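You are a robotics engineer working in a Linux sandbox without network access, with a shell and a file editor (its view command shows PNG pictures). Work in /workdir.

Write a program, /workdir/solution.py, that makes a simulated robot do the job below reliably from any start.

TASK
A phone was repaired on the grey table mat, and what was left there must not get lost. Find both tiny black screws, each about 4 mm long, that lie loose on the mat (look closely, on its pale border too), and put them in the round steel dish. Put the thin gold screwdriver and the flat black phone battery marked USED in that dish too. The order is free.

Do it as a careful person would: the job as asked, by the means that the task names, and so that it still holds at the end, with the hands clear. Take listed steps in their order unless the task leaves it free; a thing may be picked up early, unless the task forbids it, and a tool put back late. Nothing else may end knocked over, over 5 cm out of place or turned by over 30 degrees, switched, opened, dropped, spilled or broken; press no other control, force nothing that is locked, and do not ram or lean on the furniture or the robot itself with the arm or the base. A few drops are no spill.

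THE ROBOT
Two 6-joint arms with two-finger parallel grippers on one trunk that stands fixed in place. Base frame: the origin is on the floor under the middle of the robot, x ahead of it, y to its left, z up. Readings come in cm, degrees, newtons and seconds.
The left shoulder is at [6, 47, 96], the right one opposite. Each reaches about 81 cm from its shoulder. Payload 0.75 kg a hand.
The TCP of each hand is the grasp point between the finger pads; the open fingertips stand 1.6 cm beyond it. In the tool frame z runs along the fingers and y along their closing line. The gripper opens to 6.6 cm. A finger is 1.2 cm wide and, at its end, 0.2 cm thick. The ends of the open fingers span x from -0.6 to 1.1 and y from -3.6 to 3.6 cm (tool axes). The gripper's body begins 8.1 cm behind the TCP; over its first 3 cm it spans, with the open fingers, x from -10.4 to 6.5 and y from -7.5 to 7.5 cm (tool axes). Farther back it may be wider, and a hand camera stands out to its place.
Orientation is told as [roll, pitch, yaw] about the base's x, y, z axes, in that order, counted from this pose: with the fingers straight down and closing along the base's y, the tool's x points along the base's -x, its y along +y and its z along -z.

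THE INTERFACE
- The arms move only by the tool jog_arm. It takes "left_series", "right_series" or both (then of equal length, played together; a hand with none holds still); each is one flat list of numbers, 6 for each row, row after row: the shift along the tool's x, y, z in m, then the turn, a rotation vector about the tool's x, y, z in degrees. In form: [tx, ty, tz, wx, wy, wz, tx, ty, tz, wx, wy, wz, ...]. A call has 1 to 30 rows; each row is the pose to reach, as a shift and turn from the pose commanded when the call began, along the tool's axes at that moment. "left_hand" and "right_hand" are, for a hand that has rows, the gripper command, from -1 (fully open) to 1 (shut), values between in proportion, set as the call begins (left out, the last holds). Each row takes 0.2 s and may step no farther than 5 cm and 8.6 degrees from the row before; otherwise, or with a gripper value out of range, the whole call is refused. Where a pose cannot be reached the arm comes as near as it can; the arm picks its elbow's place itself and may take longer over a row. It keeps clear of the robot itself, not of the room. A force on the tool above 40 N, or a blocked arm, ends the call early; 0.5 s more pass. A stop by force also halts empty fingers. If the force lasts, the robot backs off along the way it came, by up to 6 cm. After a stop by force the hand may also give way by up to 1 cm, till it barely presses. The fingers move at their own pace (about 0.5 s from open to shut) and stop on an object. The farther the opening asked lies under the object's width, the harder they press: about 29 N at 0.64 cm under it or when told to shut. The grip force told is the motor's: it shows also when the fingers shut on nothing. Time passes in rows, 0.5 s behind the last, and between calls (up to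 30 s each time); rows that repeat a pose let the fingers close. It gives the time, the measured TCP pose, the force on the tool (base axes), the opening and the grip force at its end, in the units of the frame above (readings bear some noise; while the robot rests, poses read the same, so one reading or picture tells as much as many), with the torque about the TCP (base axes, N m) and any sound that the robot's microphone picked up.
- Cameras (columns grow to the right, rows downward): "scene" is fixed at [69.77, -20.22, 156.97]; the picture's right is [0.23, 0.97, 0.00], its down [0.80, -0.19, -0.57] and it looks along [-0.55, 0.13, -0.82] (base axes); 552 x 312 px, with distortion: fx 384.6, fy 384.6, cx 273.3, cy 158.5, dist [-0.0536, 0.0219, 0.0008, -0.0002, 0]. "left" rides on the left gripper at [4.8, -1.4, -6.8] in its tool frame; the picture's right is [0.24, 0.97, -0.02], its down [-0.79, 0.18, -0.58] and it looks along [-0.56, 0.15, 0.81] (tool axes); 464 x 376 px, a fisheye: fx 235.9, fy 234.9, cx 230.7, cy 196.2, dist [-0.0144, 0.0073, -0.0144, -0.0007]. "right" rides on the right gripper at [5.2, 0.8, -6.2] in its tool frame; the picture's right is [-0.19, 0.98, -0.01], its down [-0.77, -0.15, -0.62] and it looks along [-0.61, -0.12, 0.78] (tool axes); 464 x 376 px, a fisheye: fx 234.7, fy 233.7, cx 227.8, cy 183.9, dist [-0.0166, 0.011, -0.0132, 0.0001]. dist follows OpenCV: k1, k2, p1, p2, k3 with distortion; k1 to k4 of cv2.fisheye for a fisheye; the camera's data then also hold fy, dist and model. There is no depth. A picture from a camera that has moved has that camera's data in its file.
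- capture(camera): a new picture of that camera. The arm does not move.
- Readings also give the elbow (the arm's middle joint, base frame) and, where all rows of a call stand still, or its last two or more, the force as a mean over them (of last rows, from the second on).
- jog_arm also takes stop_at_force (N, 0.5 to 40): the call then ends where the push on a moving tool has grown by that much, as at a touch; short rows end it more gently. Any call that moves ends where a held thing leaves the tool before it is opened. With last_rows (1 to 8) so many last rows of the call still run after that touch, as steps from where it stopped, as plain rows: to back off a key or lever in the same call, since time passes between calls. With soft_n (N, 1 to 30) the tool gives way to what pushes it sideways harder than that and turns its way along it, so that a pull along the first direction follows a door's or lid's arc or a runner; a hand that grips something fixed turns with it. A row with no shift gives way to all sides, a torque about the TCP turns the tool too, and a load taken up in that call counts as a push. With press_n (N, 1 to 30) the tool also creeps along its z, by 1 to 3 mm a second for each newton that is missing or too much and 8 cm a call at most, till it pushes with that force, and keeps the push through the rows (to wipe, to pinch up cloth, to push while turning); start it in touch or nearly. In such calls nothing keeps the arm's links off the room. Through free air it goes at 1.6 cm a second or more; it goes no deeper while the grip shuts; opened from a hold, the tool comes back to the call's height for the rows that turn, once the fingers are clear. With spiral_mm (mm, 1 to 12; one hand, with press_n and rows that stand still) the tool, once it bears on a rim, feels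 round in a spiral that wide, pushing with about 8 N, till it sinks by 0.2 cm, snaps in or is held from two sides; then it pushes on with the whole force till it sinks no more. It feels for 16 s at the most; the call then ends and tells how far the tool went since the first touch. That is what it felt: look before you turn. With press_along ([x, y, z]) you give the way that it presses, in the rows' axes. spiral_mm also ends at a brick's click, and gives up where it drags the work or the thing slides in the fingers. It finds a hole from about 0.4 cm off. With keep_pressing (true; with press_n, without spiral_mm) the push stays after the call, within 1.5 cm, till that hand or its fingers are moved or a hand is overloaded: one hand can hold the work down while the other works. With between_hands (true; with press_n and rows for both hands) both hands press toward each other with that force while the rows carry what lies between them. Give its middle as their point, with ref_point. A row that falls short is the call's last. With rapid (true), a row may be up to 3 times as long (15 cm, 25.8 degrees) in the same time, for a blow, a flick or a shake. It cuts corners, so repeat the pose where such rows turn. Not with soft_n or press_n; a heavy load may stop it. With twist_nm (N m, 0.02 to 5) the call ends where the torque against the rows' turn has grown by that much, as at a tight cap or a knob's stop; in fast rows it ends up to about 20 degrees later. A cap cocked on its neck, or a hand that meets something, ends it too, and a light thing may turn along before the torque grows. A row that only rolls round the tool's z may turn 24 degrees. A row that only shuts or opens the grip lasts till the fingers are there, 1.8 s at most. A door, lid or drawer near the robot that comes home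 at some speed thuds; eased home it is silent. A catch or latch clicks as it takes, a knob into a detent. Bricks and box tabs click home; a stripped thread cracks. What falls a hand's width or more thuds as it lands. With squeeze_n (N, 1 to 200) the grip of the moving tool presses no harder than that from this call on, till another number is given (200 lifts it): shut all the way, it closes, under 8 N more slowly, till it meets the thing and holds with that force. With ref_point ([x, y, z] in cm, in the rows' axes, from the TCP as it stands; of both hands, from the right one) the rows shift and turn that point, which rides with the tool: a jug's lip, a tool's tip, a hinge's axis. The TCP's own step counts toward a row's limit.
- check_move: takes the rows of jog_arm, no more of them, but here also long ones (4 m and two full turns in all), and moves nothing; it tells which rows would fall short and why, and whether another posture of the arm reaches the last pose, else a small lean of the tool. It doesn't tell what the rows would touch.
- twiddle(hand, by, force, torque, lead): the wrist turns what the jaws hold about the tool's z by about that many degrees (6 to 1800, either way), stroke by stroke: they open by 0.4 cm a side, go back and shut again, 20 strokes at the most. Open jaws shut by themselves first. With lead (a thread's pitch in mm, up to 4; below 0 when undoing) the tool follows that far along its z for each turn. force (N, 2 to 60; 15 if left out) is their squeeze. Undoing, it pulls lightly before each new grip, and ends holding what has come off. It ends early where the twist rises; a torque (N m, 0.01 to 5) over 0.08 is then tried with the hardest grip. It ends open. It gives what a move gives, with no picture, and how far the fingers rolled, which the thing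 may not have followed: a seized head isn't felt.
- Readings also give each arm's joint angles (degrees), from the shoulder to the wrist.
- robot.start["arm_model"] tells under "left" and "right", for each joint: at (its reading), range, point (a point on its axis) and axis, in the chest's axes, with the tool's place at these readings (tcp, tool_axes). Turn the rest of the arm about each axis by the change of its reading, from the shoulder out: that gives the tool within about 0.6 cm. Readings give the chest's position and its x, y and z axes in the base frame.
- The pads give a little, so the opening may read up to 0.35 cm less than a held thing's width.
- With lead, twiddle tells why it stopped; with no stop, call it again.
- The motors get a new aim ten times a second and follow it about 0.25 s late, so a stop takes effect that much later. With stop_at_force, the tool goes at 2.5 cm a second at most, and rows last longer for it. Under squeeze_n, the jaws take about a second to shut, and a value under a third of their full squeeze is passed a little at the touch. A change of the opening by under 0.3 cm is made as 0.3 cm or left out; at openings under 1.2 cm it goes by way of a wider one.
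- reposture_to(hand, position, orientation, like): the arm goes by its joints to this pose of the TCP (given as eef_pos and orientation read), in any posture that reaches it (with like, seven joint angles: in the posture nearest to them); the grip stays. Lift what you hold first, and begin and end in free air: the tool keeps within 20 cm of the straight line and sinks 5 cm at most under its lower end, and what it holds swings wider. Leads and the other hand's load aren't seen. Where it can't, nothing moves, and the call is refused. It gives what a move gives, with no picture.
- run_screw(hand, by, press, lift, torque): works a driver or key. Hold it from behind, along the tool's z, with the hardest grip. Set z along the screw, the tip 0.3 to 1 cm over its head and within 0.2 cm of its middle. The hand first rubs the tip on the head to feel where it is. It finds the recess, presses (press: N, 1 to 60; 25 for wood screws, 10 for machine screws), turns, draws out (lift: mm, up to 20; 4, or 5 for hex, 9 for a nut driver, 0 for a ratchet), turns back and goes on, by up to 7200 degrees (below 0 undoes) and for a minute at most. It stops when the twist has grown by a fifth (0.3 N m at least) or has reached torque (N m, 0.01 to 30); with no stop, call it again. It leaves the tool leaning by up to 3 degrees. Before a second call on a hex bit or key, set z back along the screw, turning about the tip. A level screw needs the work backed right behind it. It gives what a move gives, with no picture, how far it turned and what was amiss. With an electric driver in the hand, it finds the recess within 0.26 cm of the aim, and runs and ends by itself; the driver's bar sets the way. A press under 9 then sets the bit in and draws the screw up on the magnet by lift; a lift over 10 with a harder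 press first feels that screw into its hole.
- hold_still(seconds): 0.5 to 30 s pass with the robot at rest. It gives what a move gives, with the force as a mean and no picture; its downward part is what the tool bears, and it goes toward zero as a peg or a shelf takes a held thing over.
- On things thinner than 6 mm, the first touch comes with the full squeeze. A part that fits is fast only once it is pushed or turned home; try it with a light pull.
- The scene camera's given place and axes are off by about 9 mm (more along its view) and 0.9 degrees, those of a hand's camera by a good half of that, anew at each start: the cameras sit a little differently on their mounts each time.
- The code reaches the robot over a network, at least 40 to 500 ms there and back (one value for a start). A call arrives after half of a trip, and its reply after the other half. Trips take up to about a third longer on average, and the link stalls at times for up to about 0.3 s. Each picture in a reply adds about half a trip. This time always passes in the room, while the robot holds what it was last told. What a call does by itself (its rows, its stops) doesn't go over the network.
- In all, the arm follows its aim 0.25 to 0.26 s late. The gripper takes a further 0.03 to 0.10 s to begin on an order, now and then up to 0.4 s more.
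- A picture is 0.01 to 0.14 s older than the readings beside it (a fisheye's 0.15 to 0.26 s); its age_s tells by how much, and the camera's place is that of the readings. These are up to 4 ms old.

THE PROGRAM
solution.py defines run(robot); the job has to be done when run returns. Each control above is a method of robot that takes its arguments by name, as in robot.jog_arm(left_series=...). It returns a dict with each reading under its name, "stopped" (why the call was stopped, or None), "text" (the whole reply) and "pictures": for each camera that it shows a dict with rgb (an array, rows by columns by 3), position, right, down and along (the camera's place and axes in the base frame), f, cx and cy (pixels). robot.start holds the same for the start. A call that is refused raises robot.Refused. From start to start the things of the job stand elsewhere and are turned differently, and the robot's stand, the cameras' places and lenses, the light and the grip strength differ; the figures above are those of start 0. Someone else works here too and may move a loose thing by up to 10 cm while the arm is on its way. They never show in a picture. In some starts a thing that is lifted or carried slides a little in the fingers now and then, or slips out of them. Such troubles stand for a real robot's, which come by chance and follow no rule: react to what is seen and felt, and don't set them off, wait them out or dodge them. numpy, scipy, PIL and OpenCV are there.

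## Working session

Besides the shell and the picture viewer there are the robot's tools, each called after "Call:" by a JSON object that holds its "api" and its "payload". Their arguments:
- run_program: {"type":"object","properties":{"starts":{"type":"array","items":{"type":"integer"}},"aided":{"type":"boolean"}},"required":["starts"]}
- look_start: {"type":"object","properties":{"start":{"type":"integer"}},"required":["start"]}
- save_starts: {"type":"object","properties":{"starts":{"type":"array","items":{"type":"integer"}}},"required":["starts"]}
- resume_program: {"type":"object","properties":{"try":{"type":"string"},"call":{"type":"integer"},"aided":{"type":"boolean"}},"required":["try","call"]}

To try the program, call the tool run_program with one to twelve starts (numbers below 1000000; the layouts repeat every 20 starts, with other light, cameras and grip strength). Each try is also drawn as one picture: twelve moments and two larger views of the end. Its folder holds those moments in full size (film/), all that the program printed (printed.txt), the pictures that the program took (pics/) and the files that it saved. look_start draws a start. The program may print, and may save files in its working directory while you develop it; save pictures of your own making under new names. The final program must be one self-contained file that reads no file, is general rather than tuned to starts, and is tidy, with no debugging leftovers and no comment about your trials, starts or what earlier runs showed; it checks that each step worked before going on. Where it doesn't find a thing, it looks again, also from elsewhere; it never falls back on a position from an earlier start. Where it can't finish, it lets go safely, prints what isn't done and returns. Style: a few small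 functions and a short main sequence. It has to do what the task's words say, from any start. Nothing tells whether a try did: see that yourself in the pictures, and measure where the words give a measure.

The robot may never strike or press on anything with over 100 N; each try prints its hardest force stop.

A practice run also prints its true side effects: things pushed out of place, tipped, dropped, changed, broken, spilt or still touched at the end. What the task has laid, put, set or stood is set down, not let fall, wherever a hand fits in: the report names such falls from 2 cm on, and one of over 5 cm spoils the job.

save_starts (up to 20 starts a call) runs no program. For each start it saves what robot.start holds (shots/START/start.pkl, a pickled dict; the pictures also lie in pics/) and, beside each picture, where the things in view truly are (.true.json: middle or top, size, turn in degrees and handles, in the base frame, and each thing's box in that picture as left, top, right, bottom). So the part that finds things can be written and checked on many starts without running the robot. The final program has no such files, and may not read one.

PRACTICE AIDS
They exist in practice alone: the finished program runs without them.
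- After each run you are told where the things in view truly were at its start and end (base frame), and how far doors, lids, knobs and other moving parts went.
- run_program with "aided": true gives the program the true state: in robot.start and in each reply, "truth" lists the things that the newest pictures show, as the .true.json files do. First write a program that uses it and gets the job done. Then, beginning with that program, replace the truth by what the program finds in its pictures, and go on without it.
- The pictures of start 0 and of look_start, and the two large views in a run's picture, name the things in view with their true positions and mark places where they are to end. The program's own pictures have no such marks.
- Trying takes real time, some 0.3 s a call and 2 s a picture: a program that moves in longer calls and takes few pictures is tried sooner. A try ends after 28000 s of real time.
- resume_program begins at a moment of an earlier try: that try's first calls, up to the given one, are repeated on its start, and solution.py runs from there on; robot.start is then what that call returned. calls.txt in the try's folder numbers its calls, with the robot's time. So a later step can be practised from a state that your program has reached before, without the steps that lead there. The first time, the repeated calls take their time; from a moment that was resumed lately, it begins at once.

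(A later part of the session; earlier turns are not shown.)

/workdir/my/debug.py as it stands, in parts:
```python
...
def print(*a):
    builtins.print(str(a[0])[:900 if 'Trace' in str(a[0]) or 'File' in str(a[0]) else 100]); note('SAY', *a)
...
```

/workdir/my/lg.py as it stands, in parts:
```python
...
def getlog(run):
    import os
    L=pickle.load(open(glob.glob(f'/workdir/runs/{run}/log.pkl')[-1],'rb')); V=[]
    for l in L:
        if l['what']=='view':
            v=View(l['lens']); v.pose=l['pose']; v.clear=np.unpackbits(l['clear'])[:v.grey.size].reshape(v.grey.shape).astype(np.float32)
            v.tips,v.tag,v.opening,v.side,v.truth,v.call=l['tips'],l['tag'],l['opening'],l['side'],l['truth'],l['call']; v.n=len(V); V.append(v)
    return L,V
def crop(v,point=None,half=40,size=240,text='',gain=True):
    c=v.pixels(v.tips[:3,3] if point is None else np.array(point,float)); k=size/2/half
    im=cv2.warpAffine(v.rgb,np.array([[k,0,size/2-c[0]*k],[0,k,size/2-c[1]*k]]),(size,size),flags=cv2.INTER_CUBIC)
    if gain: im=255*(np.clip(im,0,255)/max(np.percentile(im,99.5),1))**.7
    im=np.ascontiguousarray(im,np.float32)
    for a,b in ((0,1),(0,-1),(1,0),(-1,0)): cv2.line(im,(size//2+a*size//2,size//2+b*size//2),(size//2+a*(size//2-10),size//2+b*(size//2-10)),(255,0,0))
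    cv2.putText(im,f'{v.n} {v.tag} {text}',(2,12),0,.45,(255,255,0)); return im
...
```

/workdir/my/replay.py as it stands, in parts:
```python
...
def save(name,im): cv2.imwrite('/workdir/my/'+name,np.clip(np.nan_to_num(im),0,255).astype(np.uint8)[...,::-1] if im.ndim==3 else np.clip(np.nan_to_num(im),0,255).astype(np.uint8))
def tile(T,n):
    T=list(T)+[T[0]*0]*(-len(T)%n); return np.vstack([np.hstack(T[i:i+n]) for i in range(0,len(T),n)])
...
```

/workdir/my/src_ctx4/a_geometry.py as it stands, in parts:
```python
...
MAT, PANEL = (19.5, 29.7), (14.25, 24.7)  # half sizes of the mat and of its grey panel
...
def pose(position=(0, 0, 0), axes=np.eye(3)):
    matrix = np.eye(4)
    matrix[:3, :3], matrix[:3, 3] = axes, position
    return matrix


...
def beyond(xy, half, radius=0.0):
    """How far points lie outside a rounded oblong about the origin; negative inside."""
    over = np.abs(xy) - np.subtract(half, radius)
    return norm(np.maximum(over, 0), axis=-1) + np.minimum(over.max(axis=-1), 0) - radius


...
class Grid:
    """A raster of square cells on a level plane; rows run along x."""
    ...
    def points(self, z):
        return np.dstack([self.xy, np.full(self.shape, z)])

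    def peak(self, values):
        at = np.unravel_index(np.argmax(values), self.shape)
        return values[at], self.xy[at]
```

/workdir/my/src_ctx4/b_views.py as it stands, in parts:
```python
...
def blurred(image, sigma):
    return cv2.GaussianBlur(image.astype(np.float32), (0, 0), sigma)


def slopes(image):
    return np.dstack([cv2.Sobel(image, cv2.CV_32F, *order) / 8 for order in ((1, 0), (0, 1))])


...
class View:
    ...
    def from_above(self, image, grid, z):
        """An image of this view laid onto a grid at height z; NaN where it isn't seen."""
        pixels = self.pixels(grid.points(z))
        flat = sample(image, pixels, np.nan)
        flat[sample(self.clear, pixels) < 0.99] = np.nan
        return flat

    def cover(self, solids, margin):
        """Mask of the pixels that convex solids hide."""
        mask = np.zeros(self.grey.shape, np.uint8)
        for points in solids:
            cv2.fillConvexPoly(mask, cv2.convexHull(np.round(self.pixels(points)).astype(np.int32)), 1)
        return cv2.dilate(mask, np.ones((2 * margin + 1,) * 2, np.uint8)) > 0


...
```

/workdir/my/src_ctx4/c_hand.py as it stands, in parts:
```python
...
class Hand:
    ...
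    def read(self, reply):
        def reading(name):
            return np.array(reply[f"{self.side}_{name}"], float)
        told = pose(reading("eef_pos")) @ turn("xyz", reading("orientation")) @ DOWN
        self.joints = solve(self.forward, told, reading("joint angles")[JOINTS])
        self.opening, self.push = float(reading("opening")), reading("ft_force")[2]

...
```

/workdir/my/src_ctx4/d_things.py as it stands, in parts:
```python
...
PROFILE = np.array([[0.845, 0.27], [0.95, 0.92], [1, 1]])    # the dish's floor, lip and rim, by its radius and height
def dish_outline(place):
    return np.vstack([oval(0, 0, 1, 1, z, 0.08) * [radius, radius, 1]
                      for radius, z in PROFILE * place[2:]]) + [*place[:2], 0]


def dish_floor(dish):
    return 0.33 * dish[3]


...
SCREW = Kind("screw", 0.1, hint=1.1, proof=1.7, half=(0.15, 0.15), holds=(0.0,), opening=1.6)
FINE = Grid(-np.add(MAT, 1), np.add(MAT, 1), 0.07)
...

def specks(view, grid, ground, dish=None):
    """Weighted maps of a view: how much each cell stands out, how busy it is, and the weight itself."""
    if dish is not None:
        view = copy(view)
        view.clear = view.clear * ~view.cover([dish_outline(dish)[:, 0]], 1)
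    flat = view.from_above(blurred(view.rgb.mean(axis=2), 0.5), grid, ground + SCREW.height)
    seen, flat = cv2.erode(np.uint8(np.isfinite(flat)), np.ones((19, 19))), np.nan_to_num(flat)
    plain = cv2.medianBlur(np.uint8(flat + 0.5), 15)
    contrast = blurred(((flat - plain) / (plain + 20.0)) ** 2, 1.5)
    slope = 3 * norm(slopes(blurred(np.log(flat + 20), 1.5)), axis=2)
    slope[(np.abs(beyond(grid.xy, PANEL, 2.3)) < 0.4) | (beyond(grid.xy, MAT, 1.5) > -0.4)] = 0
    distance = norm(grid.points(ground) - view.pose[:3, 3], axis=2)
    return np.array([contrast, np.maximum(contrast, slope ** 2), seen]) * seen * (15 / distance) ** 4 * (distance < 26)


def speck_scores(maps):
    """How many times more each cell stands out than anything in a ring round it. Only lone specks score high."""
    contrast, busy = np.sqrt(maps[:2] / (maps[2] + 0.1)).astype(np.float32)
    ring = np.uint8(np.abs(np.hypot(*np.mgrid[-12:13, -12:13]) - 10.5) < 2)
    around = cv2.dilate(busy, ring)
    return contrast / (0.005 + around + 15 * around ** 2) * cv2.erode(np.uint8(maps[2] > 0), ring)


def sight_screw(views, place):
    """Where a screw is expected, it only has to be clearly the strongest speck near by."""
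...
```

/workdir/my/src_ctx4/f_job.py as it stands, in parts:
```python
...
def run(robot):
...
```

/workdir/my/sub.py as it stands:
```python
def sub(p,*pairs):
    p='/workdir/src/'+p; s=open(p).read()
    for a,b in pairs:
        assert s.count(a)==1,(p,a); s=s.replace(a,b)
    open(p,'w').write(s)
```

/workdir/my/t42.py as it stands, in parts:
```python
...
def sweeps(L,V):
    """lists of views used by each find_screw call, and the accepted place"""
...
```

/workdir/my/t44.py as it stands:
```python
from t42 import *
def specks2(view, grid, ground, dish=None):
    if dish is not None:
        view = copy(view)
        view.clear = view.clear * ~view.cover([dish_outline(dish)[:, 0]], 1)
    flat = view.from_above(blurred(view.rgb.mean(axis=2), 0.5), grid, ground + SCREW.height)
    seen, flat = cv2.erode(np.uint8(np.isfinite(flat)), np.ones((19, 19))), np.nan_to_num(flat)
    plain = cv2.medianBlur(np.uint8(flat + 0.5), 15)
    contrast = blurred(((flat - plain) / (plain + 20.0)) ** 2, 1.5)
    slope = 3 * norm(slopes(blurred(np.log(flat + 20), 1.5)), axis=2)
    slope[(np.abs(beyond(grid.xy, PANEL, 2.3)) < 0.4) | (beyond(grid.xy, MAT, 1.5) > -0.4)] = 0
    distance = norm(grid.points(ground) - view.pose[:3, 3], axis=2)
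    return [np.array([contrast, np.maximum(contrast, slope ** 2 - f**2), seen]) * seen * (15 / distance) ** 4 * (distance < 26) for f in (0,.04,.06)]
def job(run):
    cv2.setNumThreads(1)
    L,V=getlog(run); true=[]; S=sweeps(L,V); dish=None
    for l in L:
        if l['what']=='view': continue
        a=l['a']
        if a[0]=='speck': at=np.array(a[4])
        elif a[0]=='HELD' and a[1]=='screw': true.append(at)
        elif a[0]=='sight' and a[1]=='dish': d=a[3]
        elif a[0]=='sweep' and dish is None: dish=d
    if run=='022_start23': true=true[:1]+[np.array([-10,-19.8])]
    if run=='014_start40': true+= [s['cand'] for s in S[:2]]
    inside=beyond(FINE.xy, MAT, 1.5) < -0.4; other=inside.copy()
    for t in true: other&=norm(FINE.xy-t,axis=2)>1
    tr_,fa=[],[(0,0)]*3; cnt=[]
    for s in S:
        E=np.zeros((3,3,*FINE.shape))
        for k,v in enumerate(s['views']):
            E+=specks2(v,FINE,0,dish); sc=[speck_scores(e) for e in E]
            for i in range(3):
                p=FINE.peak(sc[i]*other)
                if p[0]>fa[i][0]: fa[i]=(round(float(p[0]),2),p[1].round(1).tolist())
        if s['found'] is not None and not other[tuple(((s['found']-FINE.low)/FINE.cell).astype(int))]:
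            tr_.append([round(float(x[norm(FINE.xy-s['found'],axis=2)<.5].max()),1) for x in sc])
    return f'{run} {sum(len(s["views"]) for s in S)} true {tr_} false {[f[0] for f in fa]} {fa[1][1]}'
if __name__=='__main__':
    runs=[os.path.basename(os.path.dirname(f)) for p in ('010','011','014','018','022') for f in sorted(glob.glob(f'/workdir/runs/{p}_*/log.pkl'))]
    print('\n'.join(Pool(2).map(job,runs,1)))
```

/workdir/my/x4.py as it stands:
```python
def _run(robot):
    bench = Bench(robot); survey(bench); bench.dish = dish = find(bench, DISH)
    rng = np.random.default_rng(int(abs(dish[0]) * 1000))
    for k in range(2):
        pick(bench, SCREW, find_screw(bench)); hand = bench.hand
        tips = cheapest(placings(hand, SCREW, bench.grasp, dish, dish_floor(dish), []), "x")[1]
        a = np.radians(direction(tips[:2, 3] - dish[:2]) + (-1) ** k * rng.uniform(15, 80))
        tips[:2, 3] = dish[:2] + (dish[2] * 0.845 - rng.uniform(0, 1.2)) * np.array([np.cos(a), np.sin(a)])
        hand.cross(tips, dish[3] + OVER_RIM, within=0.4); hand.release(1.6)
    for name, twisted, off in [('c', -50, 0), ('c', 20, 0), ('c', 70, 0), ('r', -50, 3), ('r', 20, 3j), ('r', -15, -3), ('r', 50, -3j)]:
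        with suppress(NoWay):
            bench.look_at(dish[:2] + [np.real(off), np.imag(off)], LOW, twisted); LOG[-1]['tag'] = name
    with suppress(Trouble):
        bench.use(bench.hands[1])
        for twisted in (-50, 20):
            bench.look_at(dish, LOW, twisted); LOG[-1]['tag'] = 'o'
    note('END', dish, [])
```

View /workdir/my/a.png

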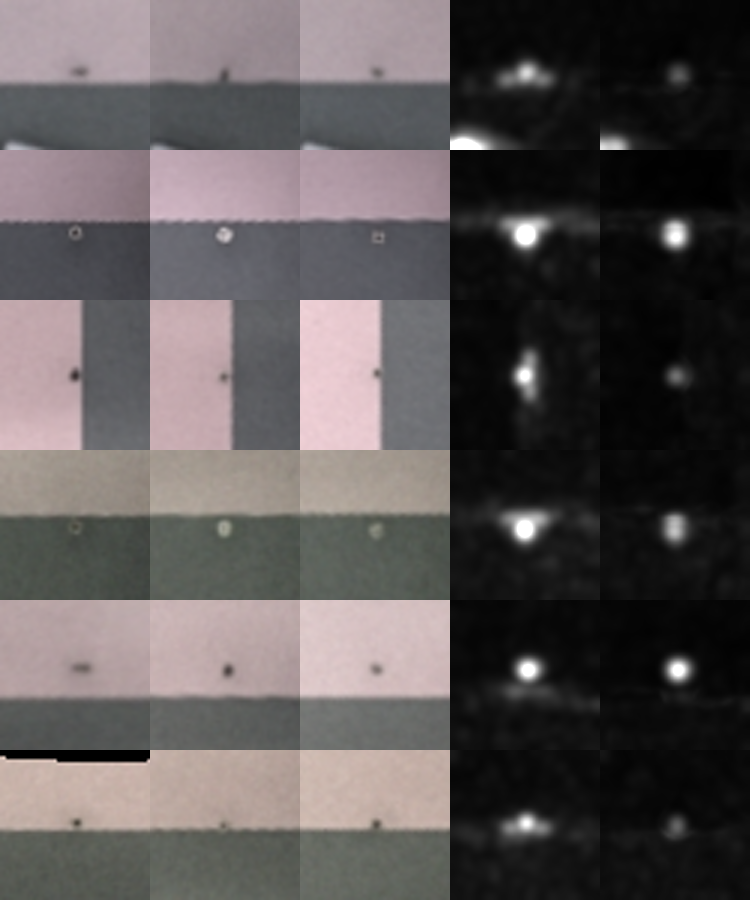

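```bash
cd /workdir/my && python3 - <<'E'
s=open('t44.py').read()
a=s.index("    plain = cv2.medianBlur"); b=s.index("    slope = 3")
s=s[:a]+"""    P=[ndimage.median_filter(flat,size) for size in ((1,19),(19,1))]+[cv2.medianBlur(np.uint8(flat + 0.5), 15)]
    C=[blurred(((flat - plain) / (plain + 20.0)) ** 2, 1.5) for plain in P]
"""+s[b:]
s=s.replace("for f in (0,.04,.06)]","for contrast,f in ((np.min(C[:2],axis=0),.03),(np.min(C[:2],axis=0),.045),(np.min(C,axis=0),.045))]")
s=s.replace("""f'{run} {sum(len(s["views"]) for s in S)} true {tr_} false {[f[0] for f in fa]} {fa[1][1]}'""","""f'{run[1:3]}/{run[9:]} {tr_} false {[f[0] for f in fa]} {fa[1][1]}'.replace(',','')""")
s=s.replace("('010','011','014','018','022')","('011','014','018','022')").replace("    inside=beyond","    if run=='011_start11': true.append(np.array([-6.5,-10.5]))\n    if run=='011_start20': true.append(np.array([-13.8,-18.2]))\n    inside=beyond")
open('t44.py','w').write(s)
E
time python3 t44.py
```

```text
11/10 [] false [2.7 3.22 3.22] [12.7 -10.7]
11/11 [] false [1.51 1.51 1.51] [-18.0 -29.3]
11/15 [] false [0.93 1.01 1.01] [-9.2 -18.8]
11/17 [] false [0.95 1.17 1.17] [-13.9 -22.9]
11/20 [] false [2.17 2.17 2.17] [-11.9 16.1]
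11/22 [] false [1.15 1.15 1.15] [-8.1 -0.7]
11/32 [] false [1.08 1.08 1.08] [-7.7 -13.5]
11/39 [] false [1.07 1.07 1.07] [-10.8 -15.6]
14/40 [[10.2 10.2 10.7]] false [1.73 1.73 1.77] [-11.9 16.1]
14/42 [[11.9 11.9 11.9] [14.5 15.2 15.2]] false [1.14 1.14 1.14] [-14.1 -13.5]
14/46 [[9.0 9.0 9.8] [15.1 15.1 15.1]] false [1.28 1.28 1.28] [-8.0 -16.8]
14/48 [[4.0 5.2 5.3] [8.7 8.7 8.7]] false [1.33 1.33 1.33] [-14.2 -16.8]
14/50 [[12.9 12.9 13.9] [14.8 15.0 15.3]] false [1.66 1.66 1.66] [-18.3 -29.2]
14/51 [[14.2 14.2 14.2] [4.9 4.9 5.0]] false [1.14 1.14 1.16] [1.1 -17.7]
14/56 [[4.0 4.0 4.0] [5.1 6.9 6.9]] false [1.32 1.32 1.32] [4.5 -16.8]
14/58 [[7.5 7.5 7.5] [2.9 4.9 4.9]] false [1.21 1.21 1.21] [-12.1 0.7]
18/41 [[8.2 8.2 8.3] [2.6 2.6 2.6]] false [1.24 1.24 1.24] [-2.0 -22.5]
18/43 [[3.5 3.5 3.5] [3.6 6.6 6.6]] false [1.25 1.25 1.25] [12.9 -21.0]
18/44 [[2.5 2.7 2.7] [3.7 3.8 3.8]] false [1.21 1.21 1.21] [10.5 -19.4]
18/45 [[10.5 10.5 10.5] [7.0 13.1 13.2]] false [1.17 1.39 1.39] [-12.0 -24.3]
18/47 [[3.9 6.2 6.2] [4.3 4.4 4.4]] false [1.11 1.12 1.12] [13.9 -20.9]
18/49 [[4.1 5.7 5.7] [4.1 4.1 4.1]] false [1.22 1.22 1.22] [-4.8 -24.5]
18/52 [[12.9 13.8 13.8] [6.1 11.7 11.7]] false [1.2 1.2 1.24] [-3.0 10.0]
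18/60 [[6.6 6.6 6.6] [10.0 10.0 11.0]] false [1.33 1.33 1.33] [8.7 -18.8]
22/1 [[9.0 9.0 9.0] [3.2 3.2 3.2]] false [1.09 1.09 1.09] [-14.2 -17.0]
22/12 [[7.3 7.8 7.8] [6.9 6.9 6.9]] false [1.18 1.31 1.31] [-5.4 -24.4]
22/23 [[2.1 2.1 2.1]] false [1.62 1.62 1.62] [-11.9 16.1]
22/36 [[5.4 5.4 5.4] [5.5 8.2 8.2]] false [1.15 1.3 1.33] [-11.9 -24.5]
22/55 [] false [0 0 0] 0
22/59 [[9.4 9.6 9.6] [5.7 5.7 5.7]] false [1.34 1.34 1.34] [-14.0 -10.8]
real	2m13.478s
user	3m50.473s
sys	0m27.662s
```

```bash
cd /workdir/my && cat > t46.py <<'E'
from t44 import *
T=[]
for run,xy in (('011_start20',[-11.9,16.1]),('014_start40',[-11.9,16.1]),('022_start23',[-11.9,16.1]),('014_start50',[-18.3,-29.2]),('011_start10',[12.7,-10.7])):
    L,V=getlog(run); xy=np.array(xy); g=Grid(xy-2.5,xy+2.49,FINE.cell); off=norm(g.xy-xy,axis=2)
    W=[(v,specks2(v,g,0)[1]) for v in V if norm(v.pose[:3,3]-np.r_[xy,0])<22]
    W=sorted([(float(np.sqrt(m[0]/(m[2]+.1))[off<.3].max()),float(speck_scores(m)[off<.3].max()),v.n,v) for v,m in W],key=lambda a:-a[0])
    print(run,[(round(a,2),round(b,1)) for a,b,n,v in W[:8]])
    t=[crop(v,np.r_[xy,.1],half=40,size=200,text='%.1f'%b) for a,b,n,v in W[:5]]; T+=t+[t[0]*0]*(5-len(t))
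save('a.png',tile(T,5))
E
python3 t46.py
```

```text
011_start20 [(0.03, 1.8), (0.03, 1.4), (0.03, 2.0), (0.03, 1.5), (0.03, 1.0), (0.03, 1.5), (0.03, 1.6), (0.03, 1.5)]
014_start40 [(0.04, 0.0), (0.04, 0.6), (0.04, 1.8), (0.03, 0.6), (0.03, 1.6), (0.03, 0.0), (0.03, 1.3), (0.03, 1.7)]
022_start23 [(0.03, 1.8), (0.03, 0.0), (0.02, 1.3), (0.02, 1.2), (0.02, 0.6), (0.0, 0.0), (0.0, 0.0), (0.0, 0.0)]
014_start50 [(0.03, 0.0), (0.03, 1.6), (0.03, 0.2), (0.02, 0.7), (0.0, 0.0), (0.0, 0.2), (0.0, 0.0), (0.0, 0.0)]
011_start10 [(0.11, 0.3), (0.11, 0.2), (0.06, 0.1), (0.06, 0.0), (0.04, 0.4), (0.04, 0.1), (0.03, 0.0), (0.03, 0.0)]
```

View /workdir/my/a.png

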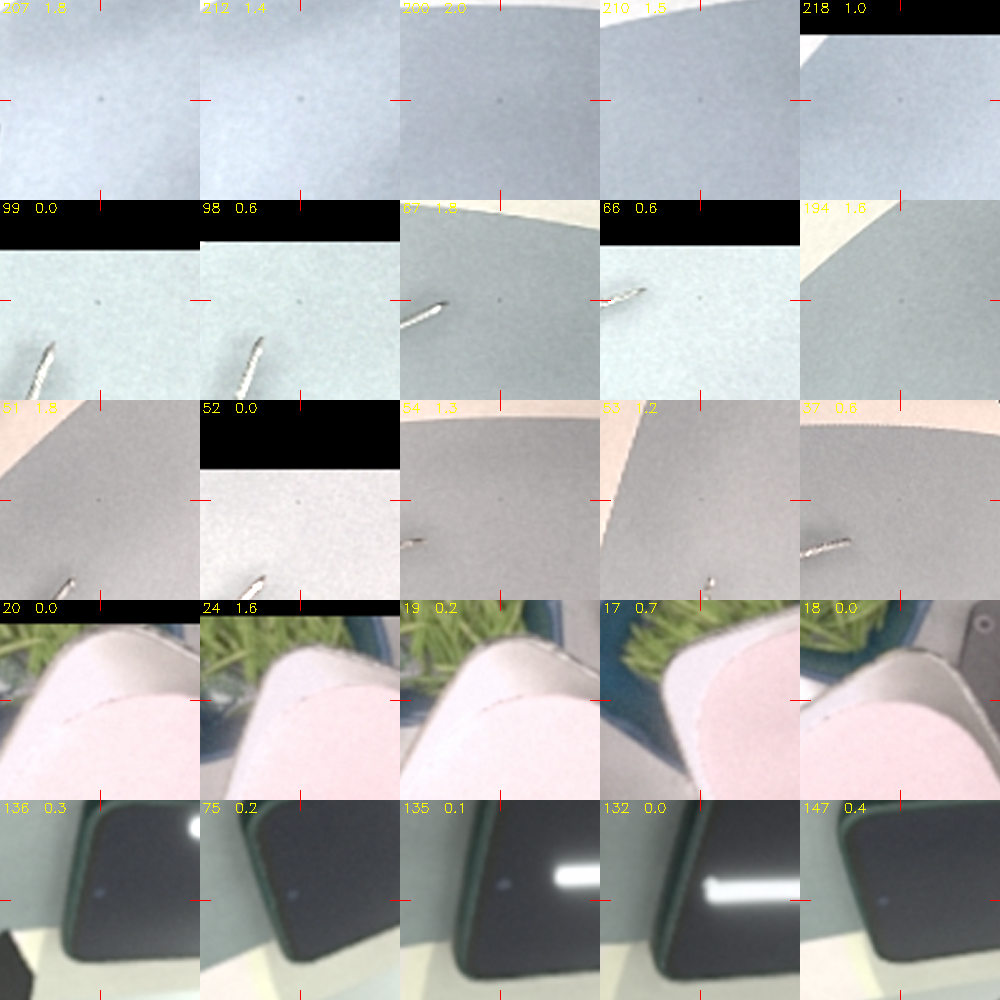

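```bash
cd /workdir && grep -n "# dev" src/*.py | cut -c1-200; sed -n '/^def find_screw(/,/^# ----/p' src/f_job.py
```

```text
src/c_hand.py:117:        view.matched = fit.matched.sum()  # dev
src/d_things.py:53:    note("sight", kind.name, len(views), place.round(2), seen.mean().round(2), shown.mean().round(2))  # dev
src/d_things.py:68:    note("locate", kind.name, len(views), xy.round(1), round(score, 2))  # dev
src/d_things.py:102:    note("speck", len(views), round(peak, 3), round(peak / (0.005 + contrast[(off > 0.55) & (off < 0.9)].max()), 2), xy.round(2))  # dev
src/f_job.py:104:            note("sweep", len(stations), round(score, 2), xy.round(1))  # dev
src/f_job.py:110:                note("again", round(score, 2), xy.round(2))  # dev
src/f_job.py:125:    note("sweep dish", round(score, 2), xy.round(1))  # dev
src/f_job.py:155:    note("DISH shifted", bench.dish.round(2))  # dev
src/f_job.py:194:    note("AIM", kind.name, twist(inv(lying(place) @ inv(grasp)) @ hand.tips()).round(2))  # dev
src/f_job.py:207:    note("HELD", kind.name, hand.opening)  # dev
src/f_job.py:220:    note("DOWN", kind.name, twist(inv(tips) @ hand.tips()).round(2), hand.opening)  # dev
src/f_job.py:229:    note("PLACED", kind.name, thing[:3, 3].round(2), None if seen is None else seen.round(2))  # dev
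src/f_job.py:287:        finale(bench)  # dev
def find_screw(bench):
    """Sweep the mat from close by, outward from the other parts, until a lone speck shows from several sides."""
    origin = bench.last_seen.get("screw", bench.last_seen.get("battery", bench.dish[:2]))
    stations = [origin, *np.array(list(product(np.arange(-15.5, 19, 5.5), np.arange(-25, 26, 8.3))))]
    evidence, untried = np.zeros((3, *FINE.shape)), (beyond(FINE.xy, MAT, 1.5) < -0.4) & (bench.tried < 4)
    twisted, bench.sweeps = (-40, -15, 30)[bench.sweeps % 3], bench.sweeps + 1
    while stations:
        with suppress(NoWay):
            evidence += specks(bench.look_at(stations.pop(0), LOW, twisted), FINE, 0, bench.dish)
            score, xy = FINE.peak(speck_scores(evidence) * untried)
            note("sweep", len(stations), round(score, 2), xy.round(1))  # dev
            if score > SCREW.hint:
                near = norm(FINE.xy - xy, axis=2) < 0.5
                untried[near], bench.tried[near] = False, bench.tried[near] + 1
                evidence += sum(specks(view, FINE, 0, bench.dish) for view in bench.look_twice(xy, LOW))
                score, xy = FINE.peak(speck_scores(evidence) * near)
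                note("again", round(score, 2), xy.round(2))  # dev
                if score > SCREW.hint:
                    bench.last_seen["screw"] = xy
                    return np.r_[xy, 0, SCREW.height]
        stations.sort(key=lambda spot: norm(spot - origin) + norm(spot - bench.hand.tips()[:2, 3]) / 2)
    return find_screw_in_dish(bench)


def find_screw_in_dish(bench):
    """A screw that is nowhere on the mat may have slipped into the dish."""
    dish, floor = bench.dish, dish_floor(bench.dish)
    scores = speck_scores(sum(specks(view, FINE, floor) for view in bench.look_twice(dish, LOW)))
    for known in [np.zeros(2), *bench.screws]:    # the very middle of the dish glints like a screw
        scores[norm(FINE.xy - dish[:2] - known, axis=2) < 0.6] = 0
    score, xy = FINE.peak(scores * (norm(FINE.xy - dish[:2], axis=2) < PROFILE[0, 0] * dish[2]))
    note("sweep dish", round(score, 2), xy.round(1))  # dev
    if score < SCREW.hint:
        raise NotFound("a screw was not found")
    return np.r_[xy, 0, floor + SCREW.height]


# ---------------------------------------------------------------- the job
```

```bash
cd /workdir/my && cat > t47.py <<'E'
from t42 import *
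G=Grid(-np.array(MAT),MAT,.3); panel=beyond(G.xy,PANEL,2.3)<-.3
def job(run):
    cv2.setNumThreads(1)
    L,V=getlog(run); S=sweeps(L,V); true=[s['found'] for s in S if s['found'] is not None]
    rat=[];ph=[]
    for s in S:
        for v in s['views']:
            f=v.from_above(blurred(v.rgb.mean(axis=2),1),G,.1); m=np.nanmedian(f[panel]); f[norm(G.points(0)-v.pose[:3,3],axis=2)>20]=np.nan
            for t in true:
                x=f[np.abs(norm(G.xy-t,axis=2)-.75)<.2]/m
                if np.isfinite(x).all(): rat.append(x.min())
            x=f[(np.abs(G.xy-[11.7,-3.2])<[3,6.5]).all(axis=2)]/m; ph+=list(x[np.isfinite(x)][::5])
    return run,min(rat+[9]),ph
if __name__=='__main__':
    runs=[os.path.basename(os.path.dirname(f)) for p in ('011','013','014','018','022') for f in sorted(glob.glob(f'/workdir/runs/{p}_*/log.pkl'))]
    R=Pool(2).map(job,runs)
    print(sorted(round(float(r[1]),2) for r in R if r[1]<9)); print([np.percentile(r[2],[50,80]).round(2).tolist() for r in R if len(r[2])>100])
E
python3 t47.py; cat > t48.py <<'E'
from t44 import *
T=[]
for run in ('022_start59','022_start36','022_start12','022_start1'):
    L,V=getlog(run); dish=[l['a'] for l in L if l['what']=='note' and l['a'][0]=='END'][0][1]; floor=dish_floor(dish)
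    g=Grid(dish[:2]-8.4,dish[:2]+8.39,.07); off=norm(g.xy-dish[:2],axis=2); R=PROFILE[0,0]*dish[2]
    C=[v for v in V if v.tag=='c']; im=np.nan_to_num(C[0].from_above(C[0].rgb,g,floor+.1)); im[(np.abs(off-R)<.035)&(g.xy[...,0]%1<.4)]=255,0,0; T.append(im)
    print(run,end=' ')
    for W in (C[:2],[v for v in V if v.tag=='r'],[v for v in V if v.tag=='o']):
        if not W: T.append(im*0); continue
        m=sum(specks2(v,g,floor)[1] for v in W); c,b=np.sqrt(m[:2]/(m[2]+.1)); T.append(np.dstack([c*1500,b*1500,(m[2]==0)*120]))
        m[:2]*=(off<R-.3)&(off>.5); sc=speck_scores(m); P=[]
        for k in range(3):
            s,xy=g.peak(sc); sc[norm(g.xy-xy,axis=2)<.6]=0; P.append('%.1f@%.1f'%(s,R-norm(xy-dish[:2])))
        print(' '.join(P),end=' | ')
    print()
save('a.png',tile(T,4))
E
python3 t48.py
```

```text
[0.69, 0.73, 0.77, 0.77, 0.77, 0.78, 0.78, 0.8, 0.81, 0.83, 0.84, 0.85, 0.86, 0.86, 0.89, 0.95, 1.35, 1.36, 1.45, 1.53, 1.7]
[[0.44, 0.72], [0.26, 0.4], [0.33, 0.58], [0.35, 0.47], [0.33, 0.4]]
022_start59 4.7@1.4 0.7@1.7 0.7@2.5 | 1.2@1.4 0.6@2.3 0.6@2.6 | 8.1@1.4 0.8@3.8 0.7@1.8 | 
022_start36 1.0@1.2 0.6@0.3 0.5@0.9 | 0.4@0.9 0.3@1.1 0.2@0.3 | 
022_start12 0.7@2.7 0.6@1.4 0.6@2.7 | 0.7@2.0 0.5@0.6 0.4@2.5 | 
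022_start1 0.7@2.0 0.7@2.1 0.6@2.1 | 4.4@0.5 0.8@4.2 0.7@2.0 | 2.2@2.0 0.7@0.3 0.6@3.8 | 
```

View /workdir/my/a.png

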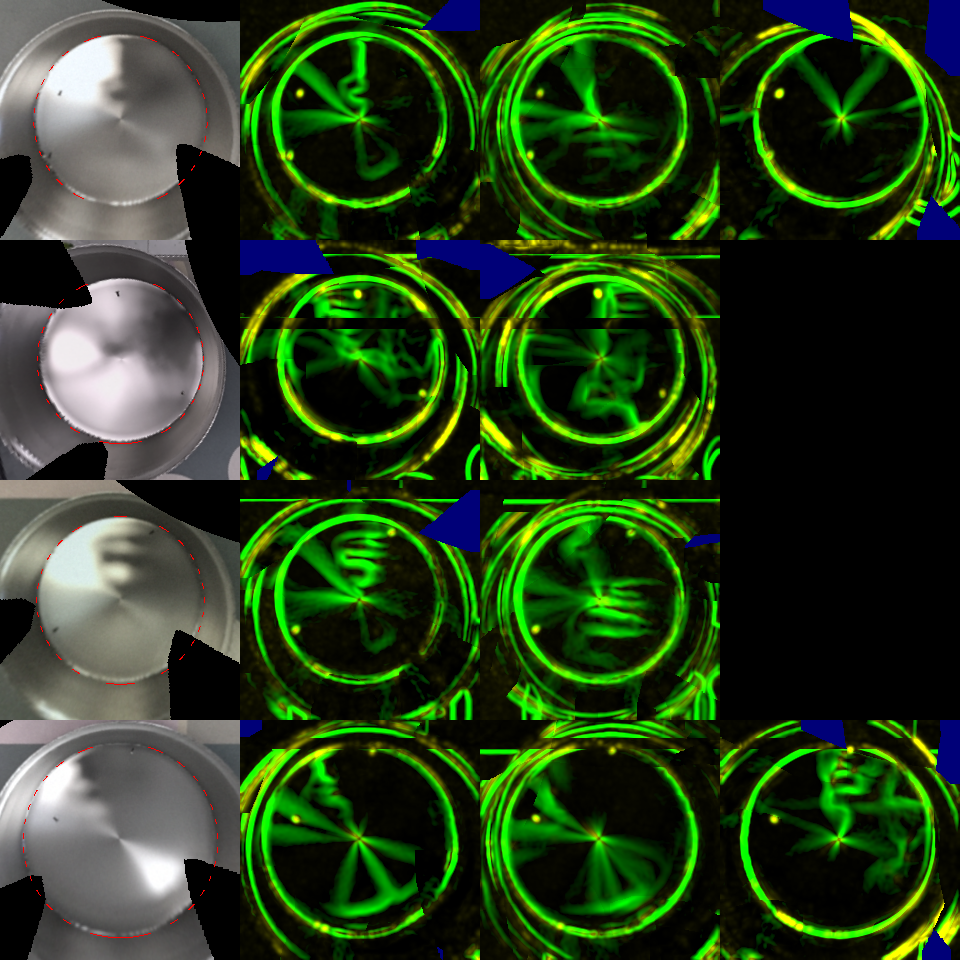

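```bash
cd /workdir/my && python3 - <<'E'
from sub import sub
sub('d_things.py',
("""    plain = cv2.medianBlur(np.uint8(flat + 0.5), 15)
    contrast = blurred(((flat - plain) / (plain + 20.0)) ** 2, 1.5)
    slope = 3 * norm(slopes(blurred(np.log(flat + 20), 1.5)), axis=2)
    slope[(np.abs(beyond(grid.xy, PANEL, 2.3)) < 0.4) | (beyond(grid.xy, MAT, 1.5) > -0.4)] = 0
    distance = norm(grid.points(ground) - view.pose[:3, 3], axis=2)
    return np.array([contrast, np.maximum(contrast, slope ** 2), seen]) * seen * (15 / distance) ** 4 * (distance < 26)
""",
"""    plains = [ndimage.median_filter(flat, line) for line in ((1, 19), (19, 1))]    # the mat's own edges run this way
    contrast = np.min([blurred(((flat - plain) / (plain + 20)) ** 2, 1.5) for plain in plains], axis=0)
    off_panel, steep = beyond(grid.xy, PANEL, 2.3), 9 * np.sum(slopes(blurred(np.log(flat + 20), 1.5)) ** 2, axis=2)
    steep[(np.abs(off_panel) < 0.4) | (beyond(grid.xy, MAT, 1.5) > -0.4)] = 0
    black = flat < 0.55 * np.median(np.r_[flat[(seen > 0) & (off_panel < 0)], 0])
    busy = np.maximum(contrast, steep - 0.002) + 0.04 * black
    distance = norm(grid.points(ground) - view.pose[:3, 3], axis=2)
    return np.array([contrast, busy, seen]) * seen * (15 / distance) ** 4 * (distance < 26)
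"""))
s=open('t44.py').read()
a=s.index('def specks2'); b=s.index('def job')
s=s[:a]+'''def scores2(maps,k):
    contrast, busy = np.sqrt(maps[:2] / (maps[2] + 0.1)).astype(np.float32)
    ring = np.uint8(np.abs(np.hypot(*np.mgrid[-12:13, -12:13]) - 10.5) < 2)
    around = cv2.dilate(busy, ring)
    return contrast / (k + around + 15 * around ** 2) * cv2.erode(np.uint8(maps[2] > 0), ring)
'''+s[b:]
s=s.replace("MAT, 1.5) < -0.4","MAT, 4.0) < -0.4").replace("np.zeros((3,3,*FINE.shape))","0").replace("E+=specks2(v,FINE,0,dish); sc=[speck_scores(e) for e in E]","E=E+specks(v,FINE,0,dish); sc=[scores2(E,k) for k in (.005,.01)]").replace("range(3)","range(2)").replace("[(0,0)]*3","[(0,0)]*2")
s=s.replace("            tr_.append(","            E=sum(specks(v,FINE,0,dish) for v in s['views'][-2:]); sc=[scores2(E,k) for k in (.005,.01)]\n            tr_.append(")
s=s.replace("    inside=beyond","    if run=='022_start23': S.append(dict(views=V[22:24],found=true[1]))\n    inside=beyond")
open('t49.py','w').write(s)
s=open('t48.py').read()
s=s.replace("specks2(v,g,floor)[1]","specks(v,g,floor)[[0,0,2]]").replace("(C[:2],[v for v in V if v.tag=='r'],","(C[:2],C,[v for v in V if v.tag=='r'],").replace("save('a.png',tile(T,4))","")
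open('t48.py','w').write(s)
E
python3 t48.py; time python3 t49.py
```

```text
022_start59 16.4@1.4 3.5@0.5 2.0@0.3 | 9.3@1.4 4.2@0.5 1.9@0.4 | 13.9@0.6 5.7@1.5 2.5@0.6 | 8.1@1.4 1.3@5.6 1.1@0.3 | 
022_start36 11.4@1.2 2.2@0.3 1.9@5.1 | 11.6@1.3 1.3@0.3 1.2@5.1 | 6.9@1.1 2.0@3.4 1.8@0.3 | 
022_start12 10.2@0.9 6.1@0.6 3.3@0.3 | 5.2@0.8 4.9@0.6 1.6@0.3 | 6.8@0.9 4.2@0.6 2.1@0.6 | 
022_start1 5.5@2.2 2.9@0.5 2.2@3.2 | 7.2@2.2 2.9@0.5 1.9@3.2 | 5.6@2.1 5.6@0.5 2.7@0.3 | 18.3@1.9 1.5@6.1 1.4@1.8 | 
11/10 [] false [1.4 0.98] [-13.8 24.0]
11/11 [] false [1.39 1.12] [-14.1 -15.1]
11/15 [] false [1.01 0.7] [3.0 -20.2]
11/17 [] false [1.13 0.79] [-13.9 -22.9]
11/20 [] false [2.17 1.67] [-11.9 16.1]
11/22 [] false [1.15 0.94] [-8.1 -0.7]
11/32 [] false [1.08 0.89] [-14.1 -12.0]
11/39 [] false [1.07 0.82] [2.0 -24.6]
14/40 [[11.9 8.2]] false [1.73 1.36] [-11.9 16.1]
14/42 [[11.2 8.6] [16.2 11.1]] false [1.14 0.84] [-14.1 -13.5]
14/46 [[8.5 7.0] [15.3 11.8]] false [1.28 1.08] [-8.0 -16.8]
14/48 [[5.2 4.3] [10.4 8.4]] false [1.33 1.09] [-14.2 -16.8]
14/50 [[14.6 10.7] [15.0 10.8]] false [1.27 0.91] [-3.5 -17.5]
14/51 [[15.7 11.6] [6.1 4.9]] false [1.14 0.87] [1.1 -17.7]
14/56 [[4.6 4.0] [6.1 4.6]] false [1.32 1.02] [-14.1 -12.4]
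14/58 [[8.7 6.4] [4.7 3.8]] false [1.21 0.9] [-12.1 0.7]
18/41 [[8.5 6.2] [1.4 1.2]] false [1.24 0.97] [-2.0 -22.5]
18/43 [[2.4 1.9] [6.5 5.1]] false [1.25 0.94] [-11.6 -17.8]
18/44 [[1.2 1.1] [3.8 3.1]] false [1.21 0.98] [8.9 -14.6]
18/45 [[4.5 3.7] [11.8 8.9]] false [1.39 1.12] [-12.1 -24.3]
18/47 [[5.8 4.7] [3.6 3.0]] false [1.12 0.89] [13.9 -20.9]
18/49 [[3.6 3.0] [4.4 3.7]] false [1.22 0.97] [-4.8 -24.5]
18/52 [[15.2 11.3] [8.8 6.5]] false [1.2 0.91] [5.5 13.5]
18/60 [[2.9 2.5] [10.9 8.1]] false [1.33 1.04] [8.7 -18.8]
22/1 [[9.6 7.2] [2.0 1.6]] false [1.09 0.85] [-14.2 -17.0]
22/12 [[7.7 5.9] [8.4 6.0]] false [1.31 0.97] [-5.4 -24.4]
22/23 [[1.8 1.4] [3.7 2.6]] false [1.62 1.23] [-11.9 16.1]
22/36 [[6.2 5.4] [8.5 6.2]] false [1.3 0.97] [-11.9 -24.5]
22/55 [] false [0 0] 0
22/59 [[10.3 7.9] [5.5 4.8]] false [1.34 1.0] [0.4 -21.6]
real	1m48.225s
user	3m23.566s
sys	0m7.452s
```

```bash
cd /workdir/my && python3 - <<'E'
from sub import sub
sub('d_things.py',
("""    plains = [ndimage.median_filter(flat, line) for line in ((1, 19), (19, 1))]    # the mat's own edges run this way
    contrast = np.min([blurred(((flat - plain) / (plain + 20)) ** 2, 1.5) for plain in plains], axis=0)
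""","""    nearest_edge = (np.abs(grid.xy) - PANEL).argmax(axis=2)    # a median along the panel's edge leaves it as it is
    plain = np.choose(nearest_edge, [ndimage.median_filter(flat, line) for line in ((1, 19), (19, 1))])
    contrast = blurred(((flat - plain) / (plain + 20)) ** 2, 1.5)
"""))
s=open('t49.py').read()
s=s.replace("            E=sum(specks(v,FINE,0,dish) for v in s['views'][-2:]); sc=[scores2(E,k) for k in (.005,.01)]","            E=sum(specks(v,FINE,0,dish) for v in s['views'][-2:]); sc=[sc[1],scores2(E,.01)]")
open('t49.py','w').write(s)
E
python3 t48.py; time python3 t49.py
```

```text
022_start59 7.3@1.3 2.4@0.5 1.7@0.3 | 4.1@1.5 2.7@0.5 1.6@0.3 | 6.2@1.5 2.2@0.6 1.4@0.3 | 3.8@1.5 1.3@5.5 1.3@5.4 | 
022_start36 10.0@1.2 2.2@0.3 1.4@2.1 | 11.1@1.2 1.7@5.2 1.4@2.1 | 2.2@1.1 1.8@5.1 1.4@2.9 | 
022_start12 3.0@0.6 2.6@5.4 1.8@0.8 | 2.6@0.5 1.7@0.8 1.4@0.3 | 2.7@0.8 2.1@0.6 1.6@3.7 | 
022_start1 4.6@2.2 3.1@0.5 1.6@6.1 | 6.8@2.2 3.1@0.5 1.4@2.4 | 6.0@2.2 5.7@0.5 2.0@2.4 | 7.7@2.0 1.3@3.3 1.3@2.4 | 
11/10 [] false [1.27 1.14] [14.2 -14.5]
11/11 [] false [1.39 1.01] [-11.3 15.7]
11/15 [] false [1.05 0.86] [-14.3 -18.0]
11/17 [] false [1.05 0.76] [-3.3 -21.1]
11/20 [] false [2.01 1.42] [14.1 12.5]
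11/22 [] false [1.1 0.93] [-9.2 -20.7]
11/32 [] false [1.36 0.95] [-16.6 -26.1]
11/39 [] false [1.17 0.88] [-10.7 -15.6]
14/40 [[4.5 5.8]] false [1.48 1.21] [-14.3 -0.8]
14/42 [[7.5 7.9] [10.4 10.8]] false [1.37 1.07] [-12.4 -21.2]
14/46 [[7.4 7.1] [9.5 9.9]] false [1.27 1.1] [-13.7 -3.6]
14/48 [[3.5 3.3] [6.7 5.9]] false [1.21 1.08] [-14.3 -16.6]
14/50 [[6.6 8.7] [9.6 8.9]] false [1.48 1.19] [-13.0 -24.0]
14/51 [[10.4 9.9] [3.4 4.2]] false [1.35 1.04] [1.0 -17.8]
14/56 [[3.5 4.3] [4.4 3.9]] false [1.11 0.9] [-7.9 -22.7]
14/58 [[5.2 6.0] [4.0 4.0]] false [1.2 0.92] [-10.3 -15.8]
18/41 [[5.1 5.5] [5.8 5.4]] false [1.19 0.94] [-5.7 -23.3]
18/43 [[6.5 5.6] [3.9 4.0]] false [1.35 1.04] [-11.6 -17.8]
18/44 [[5.1 4.2] [3.0 2.7]] false [1.3 1.02] [17.7 -10.3]
18/45 [[5.9 2.9] [7.1 6.7]] false [1.35 1.11] [14.2 -22.2]
18/47 [[4.0 3.4] [3.4 2.7]] false [1.51 1.08] [11.2 -19.9]
18/49 [[4.0 2.5] [3.0 3.4]] false [1.24 1.01] [-4.8 -24.6]
18/52 [[8.2 8.3] [6.4 5.0]] false [1.64 1.25] [5.4 13.4]
18/60 [[4.7 2.3] [5.9 7.3]] false [1.47 1.14] [-13.6 -24.1]
22/1 [[5.6 6.1] [3.5 3.1]] false [1.11 0.88] [-14.3 -21.7]
22/12 [[5.2 5.0] [3.9 4.3]] false [1.57 1.24] [-4.5 -12.8]
22/23 [[4.3 5.4] [2.1 2.1]] false [1.43 1.16] [-11.9 16.1]
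22/36 [[4.2 4.7] [4.6 5.4]] false [1.31 0.92] [2.9 -20.5]
22/55 [] false [0 0] 0
22/59 [[5.4 5.7] [4.9 4.7]] false [1.09 0.86] [-11.7 -14.2]
real	1m51.477s
user	3m30.175s
sys	0m8.496s
```

```bash
cd /workdir/my && python3 - <<'E'
from sub import sub
s=open('/workdir/src/d_things.py').read()
a=s.index("    nearest_edge = (np.abs"); b=s.index("    distance = norm(grid.points(ground)")
s=s[:a]+'''    off_panel = beyond(grid.xy, PANEL, 2.3)
    along_edges = [ndimage.median_filter(flat, line) for line in ((1, 19), (19, 1))]    # these leave the panel's edge
    choice = np.where(np.abs(off_panel) < 0.9, (np.abs(grid.xy) - PANEL).argmax(axis=2), 2)
    plain = np.choose(choice, [*along_edges, cv2.medianBlur(np.uint8(flat + 0.5), 15)])
    contrast = blurred(((flat - plain) / (plain + 20)) ** 2, 1.5)
    slope = 3 * norm(slopes(blurred(np.log(flat + 20), 1.5)), axis=2)
    slope[(np.abs(off_panel) < 0.4) | (beyond(grid.xy, MAT, 1.5) > -0.4)] = 0
    black = flat < 0.55 * np.median(np.r_[flat[(seen > 0) & (off_panel < 0)], 0])
    busy = np.maximum(contrast, slope ** 2 - 0.002) + 0.04 * black
'''+s[b:]
s=s.replace("contrast / (0.005 + around","contrast / (0.01 + around")
open('/workdir/src/d_things.py','w').write(s)
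s=open('t49.py').read()
a=s.index("    return f'{run[1:3]}"); b=s.index("if __name__")
s=s[:a]+"    return tr_,fa[1]\n"+s[b:]
s=s.replace("    print('\\n'.join(Pool(2).map(job,runs,1)))","    R=Pool(2).map(job,runs,1); print('true',sorted(t[0] for r in R for t in r[0])); print('false',sorted((r[1] for r in R if r[1][0]),reverse=True)[:8])")
open('t49.py','w').write(s)
E
python3 t48.py; time python3 t49.py
```

```text
022_start59 7.6@1.5 1.3@0.5 1.3@0.3 | 5.3@1.5 1.7@0.6 1.4@0.3 | 2.9@1.5 2.1@0.5 1.9@5.5 | 5.4@1.5 1.9@0.3 0.9@0.3 | 
022_start36 1.5@0.3 1.3@5.3 1.3@1.4 | 1.6@1.4 1.6@0.3 1.1@0.3 | 2.2@1.2 1.3@2.9 1.3@2.9 | 
022_start12 1.6@0.8 1.0@0.3 0.9@0.3 | 1.1@0.9 1.0@0.3 0.8@0.3 | 2.4@0.8 1.4@0.6 1.3@0.3 | 
022_start1 2.8@0.5 1.8@2.1 1.1@6.2 | 2.8@0.5 2.4@2.2 1.1@0.3 | 4.8@0.5 2.8@2.0 1.4@0.3 | 6.3@1.9 1.2@2.1 0.9@2.1 | 
true [2.1, 2.9, 3.3, 3.3, 3.4, 3.5, 3.5, 3.5, 3.6, 4.0, 4.2, 4.3, 4.3, 4.4, 4.5, 4.5, 4.6, 4.8, 4.9, 4.9, 5.1, 5.1, 5.2, 5.7, 5.7, 5.8, 5.8, 5.9, 6.1, 6.3, 6.5, 6.7, 7.3, 7.5, 7.8, 8.0, 8.1, 8.4, 8.7, 10.0, 10.0]
false [(1.36, [-11.9, 16.1]), (1.23, [-11.9, 16.1]), (1.19, [-13.0, -24.0]), (1.14, [14.2, -14.5]), (1.14, [-13.6, -24.1]), (1.11, [14.2, -22.2]), (1.11, [11.4, -19.9]), (1.11, [-11.9, 16.1])]
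real	1m57.029s
user	3m38.405s
sys	0m9.911s
```

```bash
cd /workdir/my && python3 - <<'E'
s=open('/workdir/src/d_things.py').read()
a=s.index("def specks("); b=s.index("def speck_scores")
s=s[:a]+'''def dot_contrast(flat, grid):
    """By how much each cell differs from both its row and its column (squared). Edges and lines give little."""
    plains = [ndimage.median_filter(flat, line) for line in ((1, 19), (19, 1))]
    both = np.array([blurred(((flat - plain) / (plain + 20)) ** 2, 1.5) for plain in plains])
    along_edge = np.choose((np.abs(grid.xy) - PANEL).argmax(axis=2), both)    # across it, a screw blends in
    return np.where(np.abs(beyond(grid.xy, PANEL, 2.3)) < 0.7, along_edge, both.min(axis=0))


def specks(view, grid, ground, dish=None):
    """Weighted maps of a view: how much each cell stands out, how unlike bare mat it is, and the weight itself."""
    if dish is not None:
        view = copy(view)
        view.clear = view.clear * ~view.cover([dish_outline(dish)[:, 0]], 1)
    flat = view.from_above(blurred(view.rgb.mean(axis=2), 0.5), grid, ground + SCREW.height)
    seen, flat = cv2.erode(np.uint8(np.isfinite(flat)), np.ones((19, 19))), np.nan_to_num(flat)
    contrast, off_panel = dot_contrast(flat, grid), beyond(grid.xy, PANEL, 2.3)
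    slope = 3 * norm(slopes(blurred(np.log(flat + 20), 1.5)), axis=2)
    slope[(np.abs(off_panel) < 0.4) | (beyond(grid.xy, MAT, 1.5) > -0.4)] = 0
    black = flat < 0.55 * np.median(np.r_[flat[(seen > 0) & (off_panel < 0)], 0])
    busy = np.maximum(contrast, slope ** 2 - 0.002) + 0.04 * black    # soft shadows do not count
    distance = norm(grid.points(ground) - view.pose[:3, 3], axis=2)
    return np.array([contrast, busy, seen]) * seen * (15 / distance) ** 4 * (distance < 26)


'''+s[b:]
open('/workdir/src/d_things.py','w').write(s)
E
cat > t50.py <<'E'
from t42 import *
OLD={'note':lambda *a:NOTES.append(a)}; exec(''.join(open(f).read() for f in sorted(glob.glob('/workdir/my/src_ctx4/*.py'))),OLD)
rows={'pick':[],'put':[],'bare':[],'steel':[]}; rng=np.random.default_rng(0)
def both(W,p):
    OLD['sight_screw'](W,p); o=NOTES[-1]; q=sight_screw(W,p); n=NOTES[-1]
    return float(o[3]),float(n[3]),float(norm(o[4]-n[4]))
for f in [f for p in ('014','018','022') for f in sorted(glob.glob(f'/workdir/runs/{p}_*/log.pkl'))]:
    run=os.path.basename(os.path.dirname(f)); L,V=getlog(run); n=-1; mode='pick'
    if run in('022_start23','014_start40'): continue
    for l in L:
        if l['what']=='view': n+=1; continue
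        a=l['a']
        if a[0]=='sight' and a[1]=='dish': dish=a[3]
        if a[0]=='DOWN': mode='put'
        if a[0]=='again': mode='pick'
        if a[0]=='HELD': mode='x'
        if a[0]=='speck' and mode!='x':
            W=V[n+1-a[1]:n+1]; z=.1+(mode=='put')*dish_floor(dish); p=np.r_[a[4],0,z]
            if a[1]==2: rows[mode].append(both(W,p))
            for k in range(4):
                q=p.copy(); ang=rng.uniform(0,6.3); q[:2]+=2.2*np.array([np.cos(ang),np.sin(ang)])
                if mode=='pick' or norm(q[:2]-dish[:2])<4.5: rows['bare' if mode=='pick' else 'steel'].append(both(W,q))
for k,r in rows.items():
    r=np.array(r); print(k,len(r)); print(np.percentile(r,[0,5,25,50,95,99,100],axis=0).T.round(2),(r[:,:2]>1.7).mean(0).round(2))
E
python3 t48.py; python3 t50.py; time python3 t49.py
```

```text
022_start59 11.5@1.4 3.2@0.5 1.4@0.3 | 7.3@1.4 3.7@0.5 1.7@0.4 | 9.6@0.6 4.7@1.5 1.9@0.3 | 7.0@1.4 1.1@5.6 0.9@0.3 | 
022_start36 9.4@1.2 2.0@0.3 1.6@5.1 | 9.3@1.2 1.3@0.3 1.2@2.1 | 6.2@1.1 1.5@0.3 1.5@3.4 | 
022_start12 7.7@0.9 5.1@0.6 2.2@0.3 | 4.3@0.8 4.3@0.6 1.4@0.3 | 5.7@0.9 3.5@0.6 1.8@0.3 | 
022_start1 4.6@2.2 2.8@0.5 1.6@3.2 | 6.0@2.2 2.8@0.5 1.3@3.2 | 4.8@2.1 4.8@0.5 2.2@0.3 | 12.4@1.9 1.2@6.3 1.1@0.3 | 
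pick 38
[[ 1.51  2.06  3.    5.98 10.95 12.51 12.63]
 [ 1.39  2.63  6.36 10.65 16.71 17.97 18.29]
 [ 0.    0.    0.    0.    0.07  0.21  0.29]] [0.97 0.97]
put 30
[[ 1.6   1.92  3.08  4.64 10.75 11.74 11.84]
 [ 1.65  2.21  4.11  6.6  16.06 19.58 20.76]
 [ 0.    0.    0.    0.    0.09  0.18  0.21]] [0.97 0.93]
bare 308
[[0.   0.23 0.64 0.78 1.11 1.29 3.62]
 [0.   0.3  0.58 0.71 1.1  1.29 2.35]
 [0.   0.   0.07 0.35 1.29 1.5  1.53]] [0.   0.01]
steel 56
[[ 0.    0.    0.46  0.64  6.48  9.58  9.76]
 [ 0.    0.    0.28  0.46  7.98 16.13 18.69]
 [ 0.    0.    0.07  0.25  1.35  1.51  1.54]] [0.11 0.11]
true [2.6, 3.1, 3.4, 3.4, 3.5, 3.5, 3.6, 3.9, 3.9, 4.2, 4.3, 4.8, 4.9, 5.0, 5.0, 5.0, 5.0, 5.1, 5.2, 5.5, 5.8, 5.9, 6.0, 6.1, 6.5, 6.7, 6.9, 7.0, 7.3, 7.3, 7.4, 8.5, 8.6, 8.6, 9.3, 9.6, 10.4, 10.7, 10.7, 10.8, 11.7]
false [(1.67, [-11.9, 16.1]), (1.36, [-11.9, 16.1]), (1.25, [-13.0, -24.1]), (1.24, [-13.6, -24.1]), (1.23, [-11.9, 16.1]), (1.14, [14.2, -14.5]), (1.11, [14.2, -22.2]), (1.1, [-13.7, -3.6])]
real	2m4.:00s
user	3m55.462s
sys	0m7.715s
```

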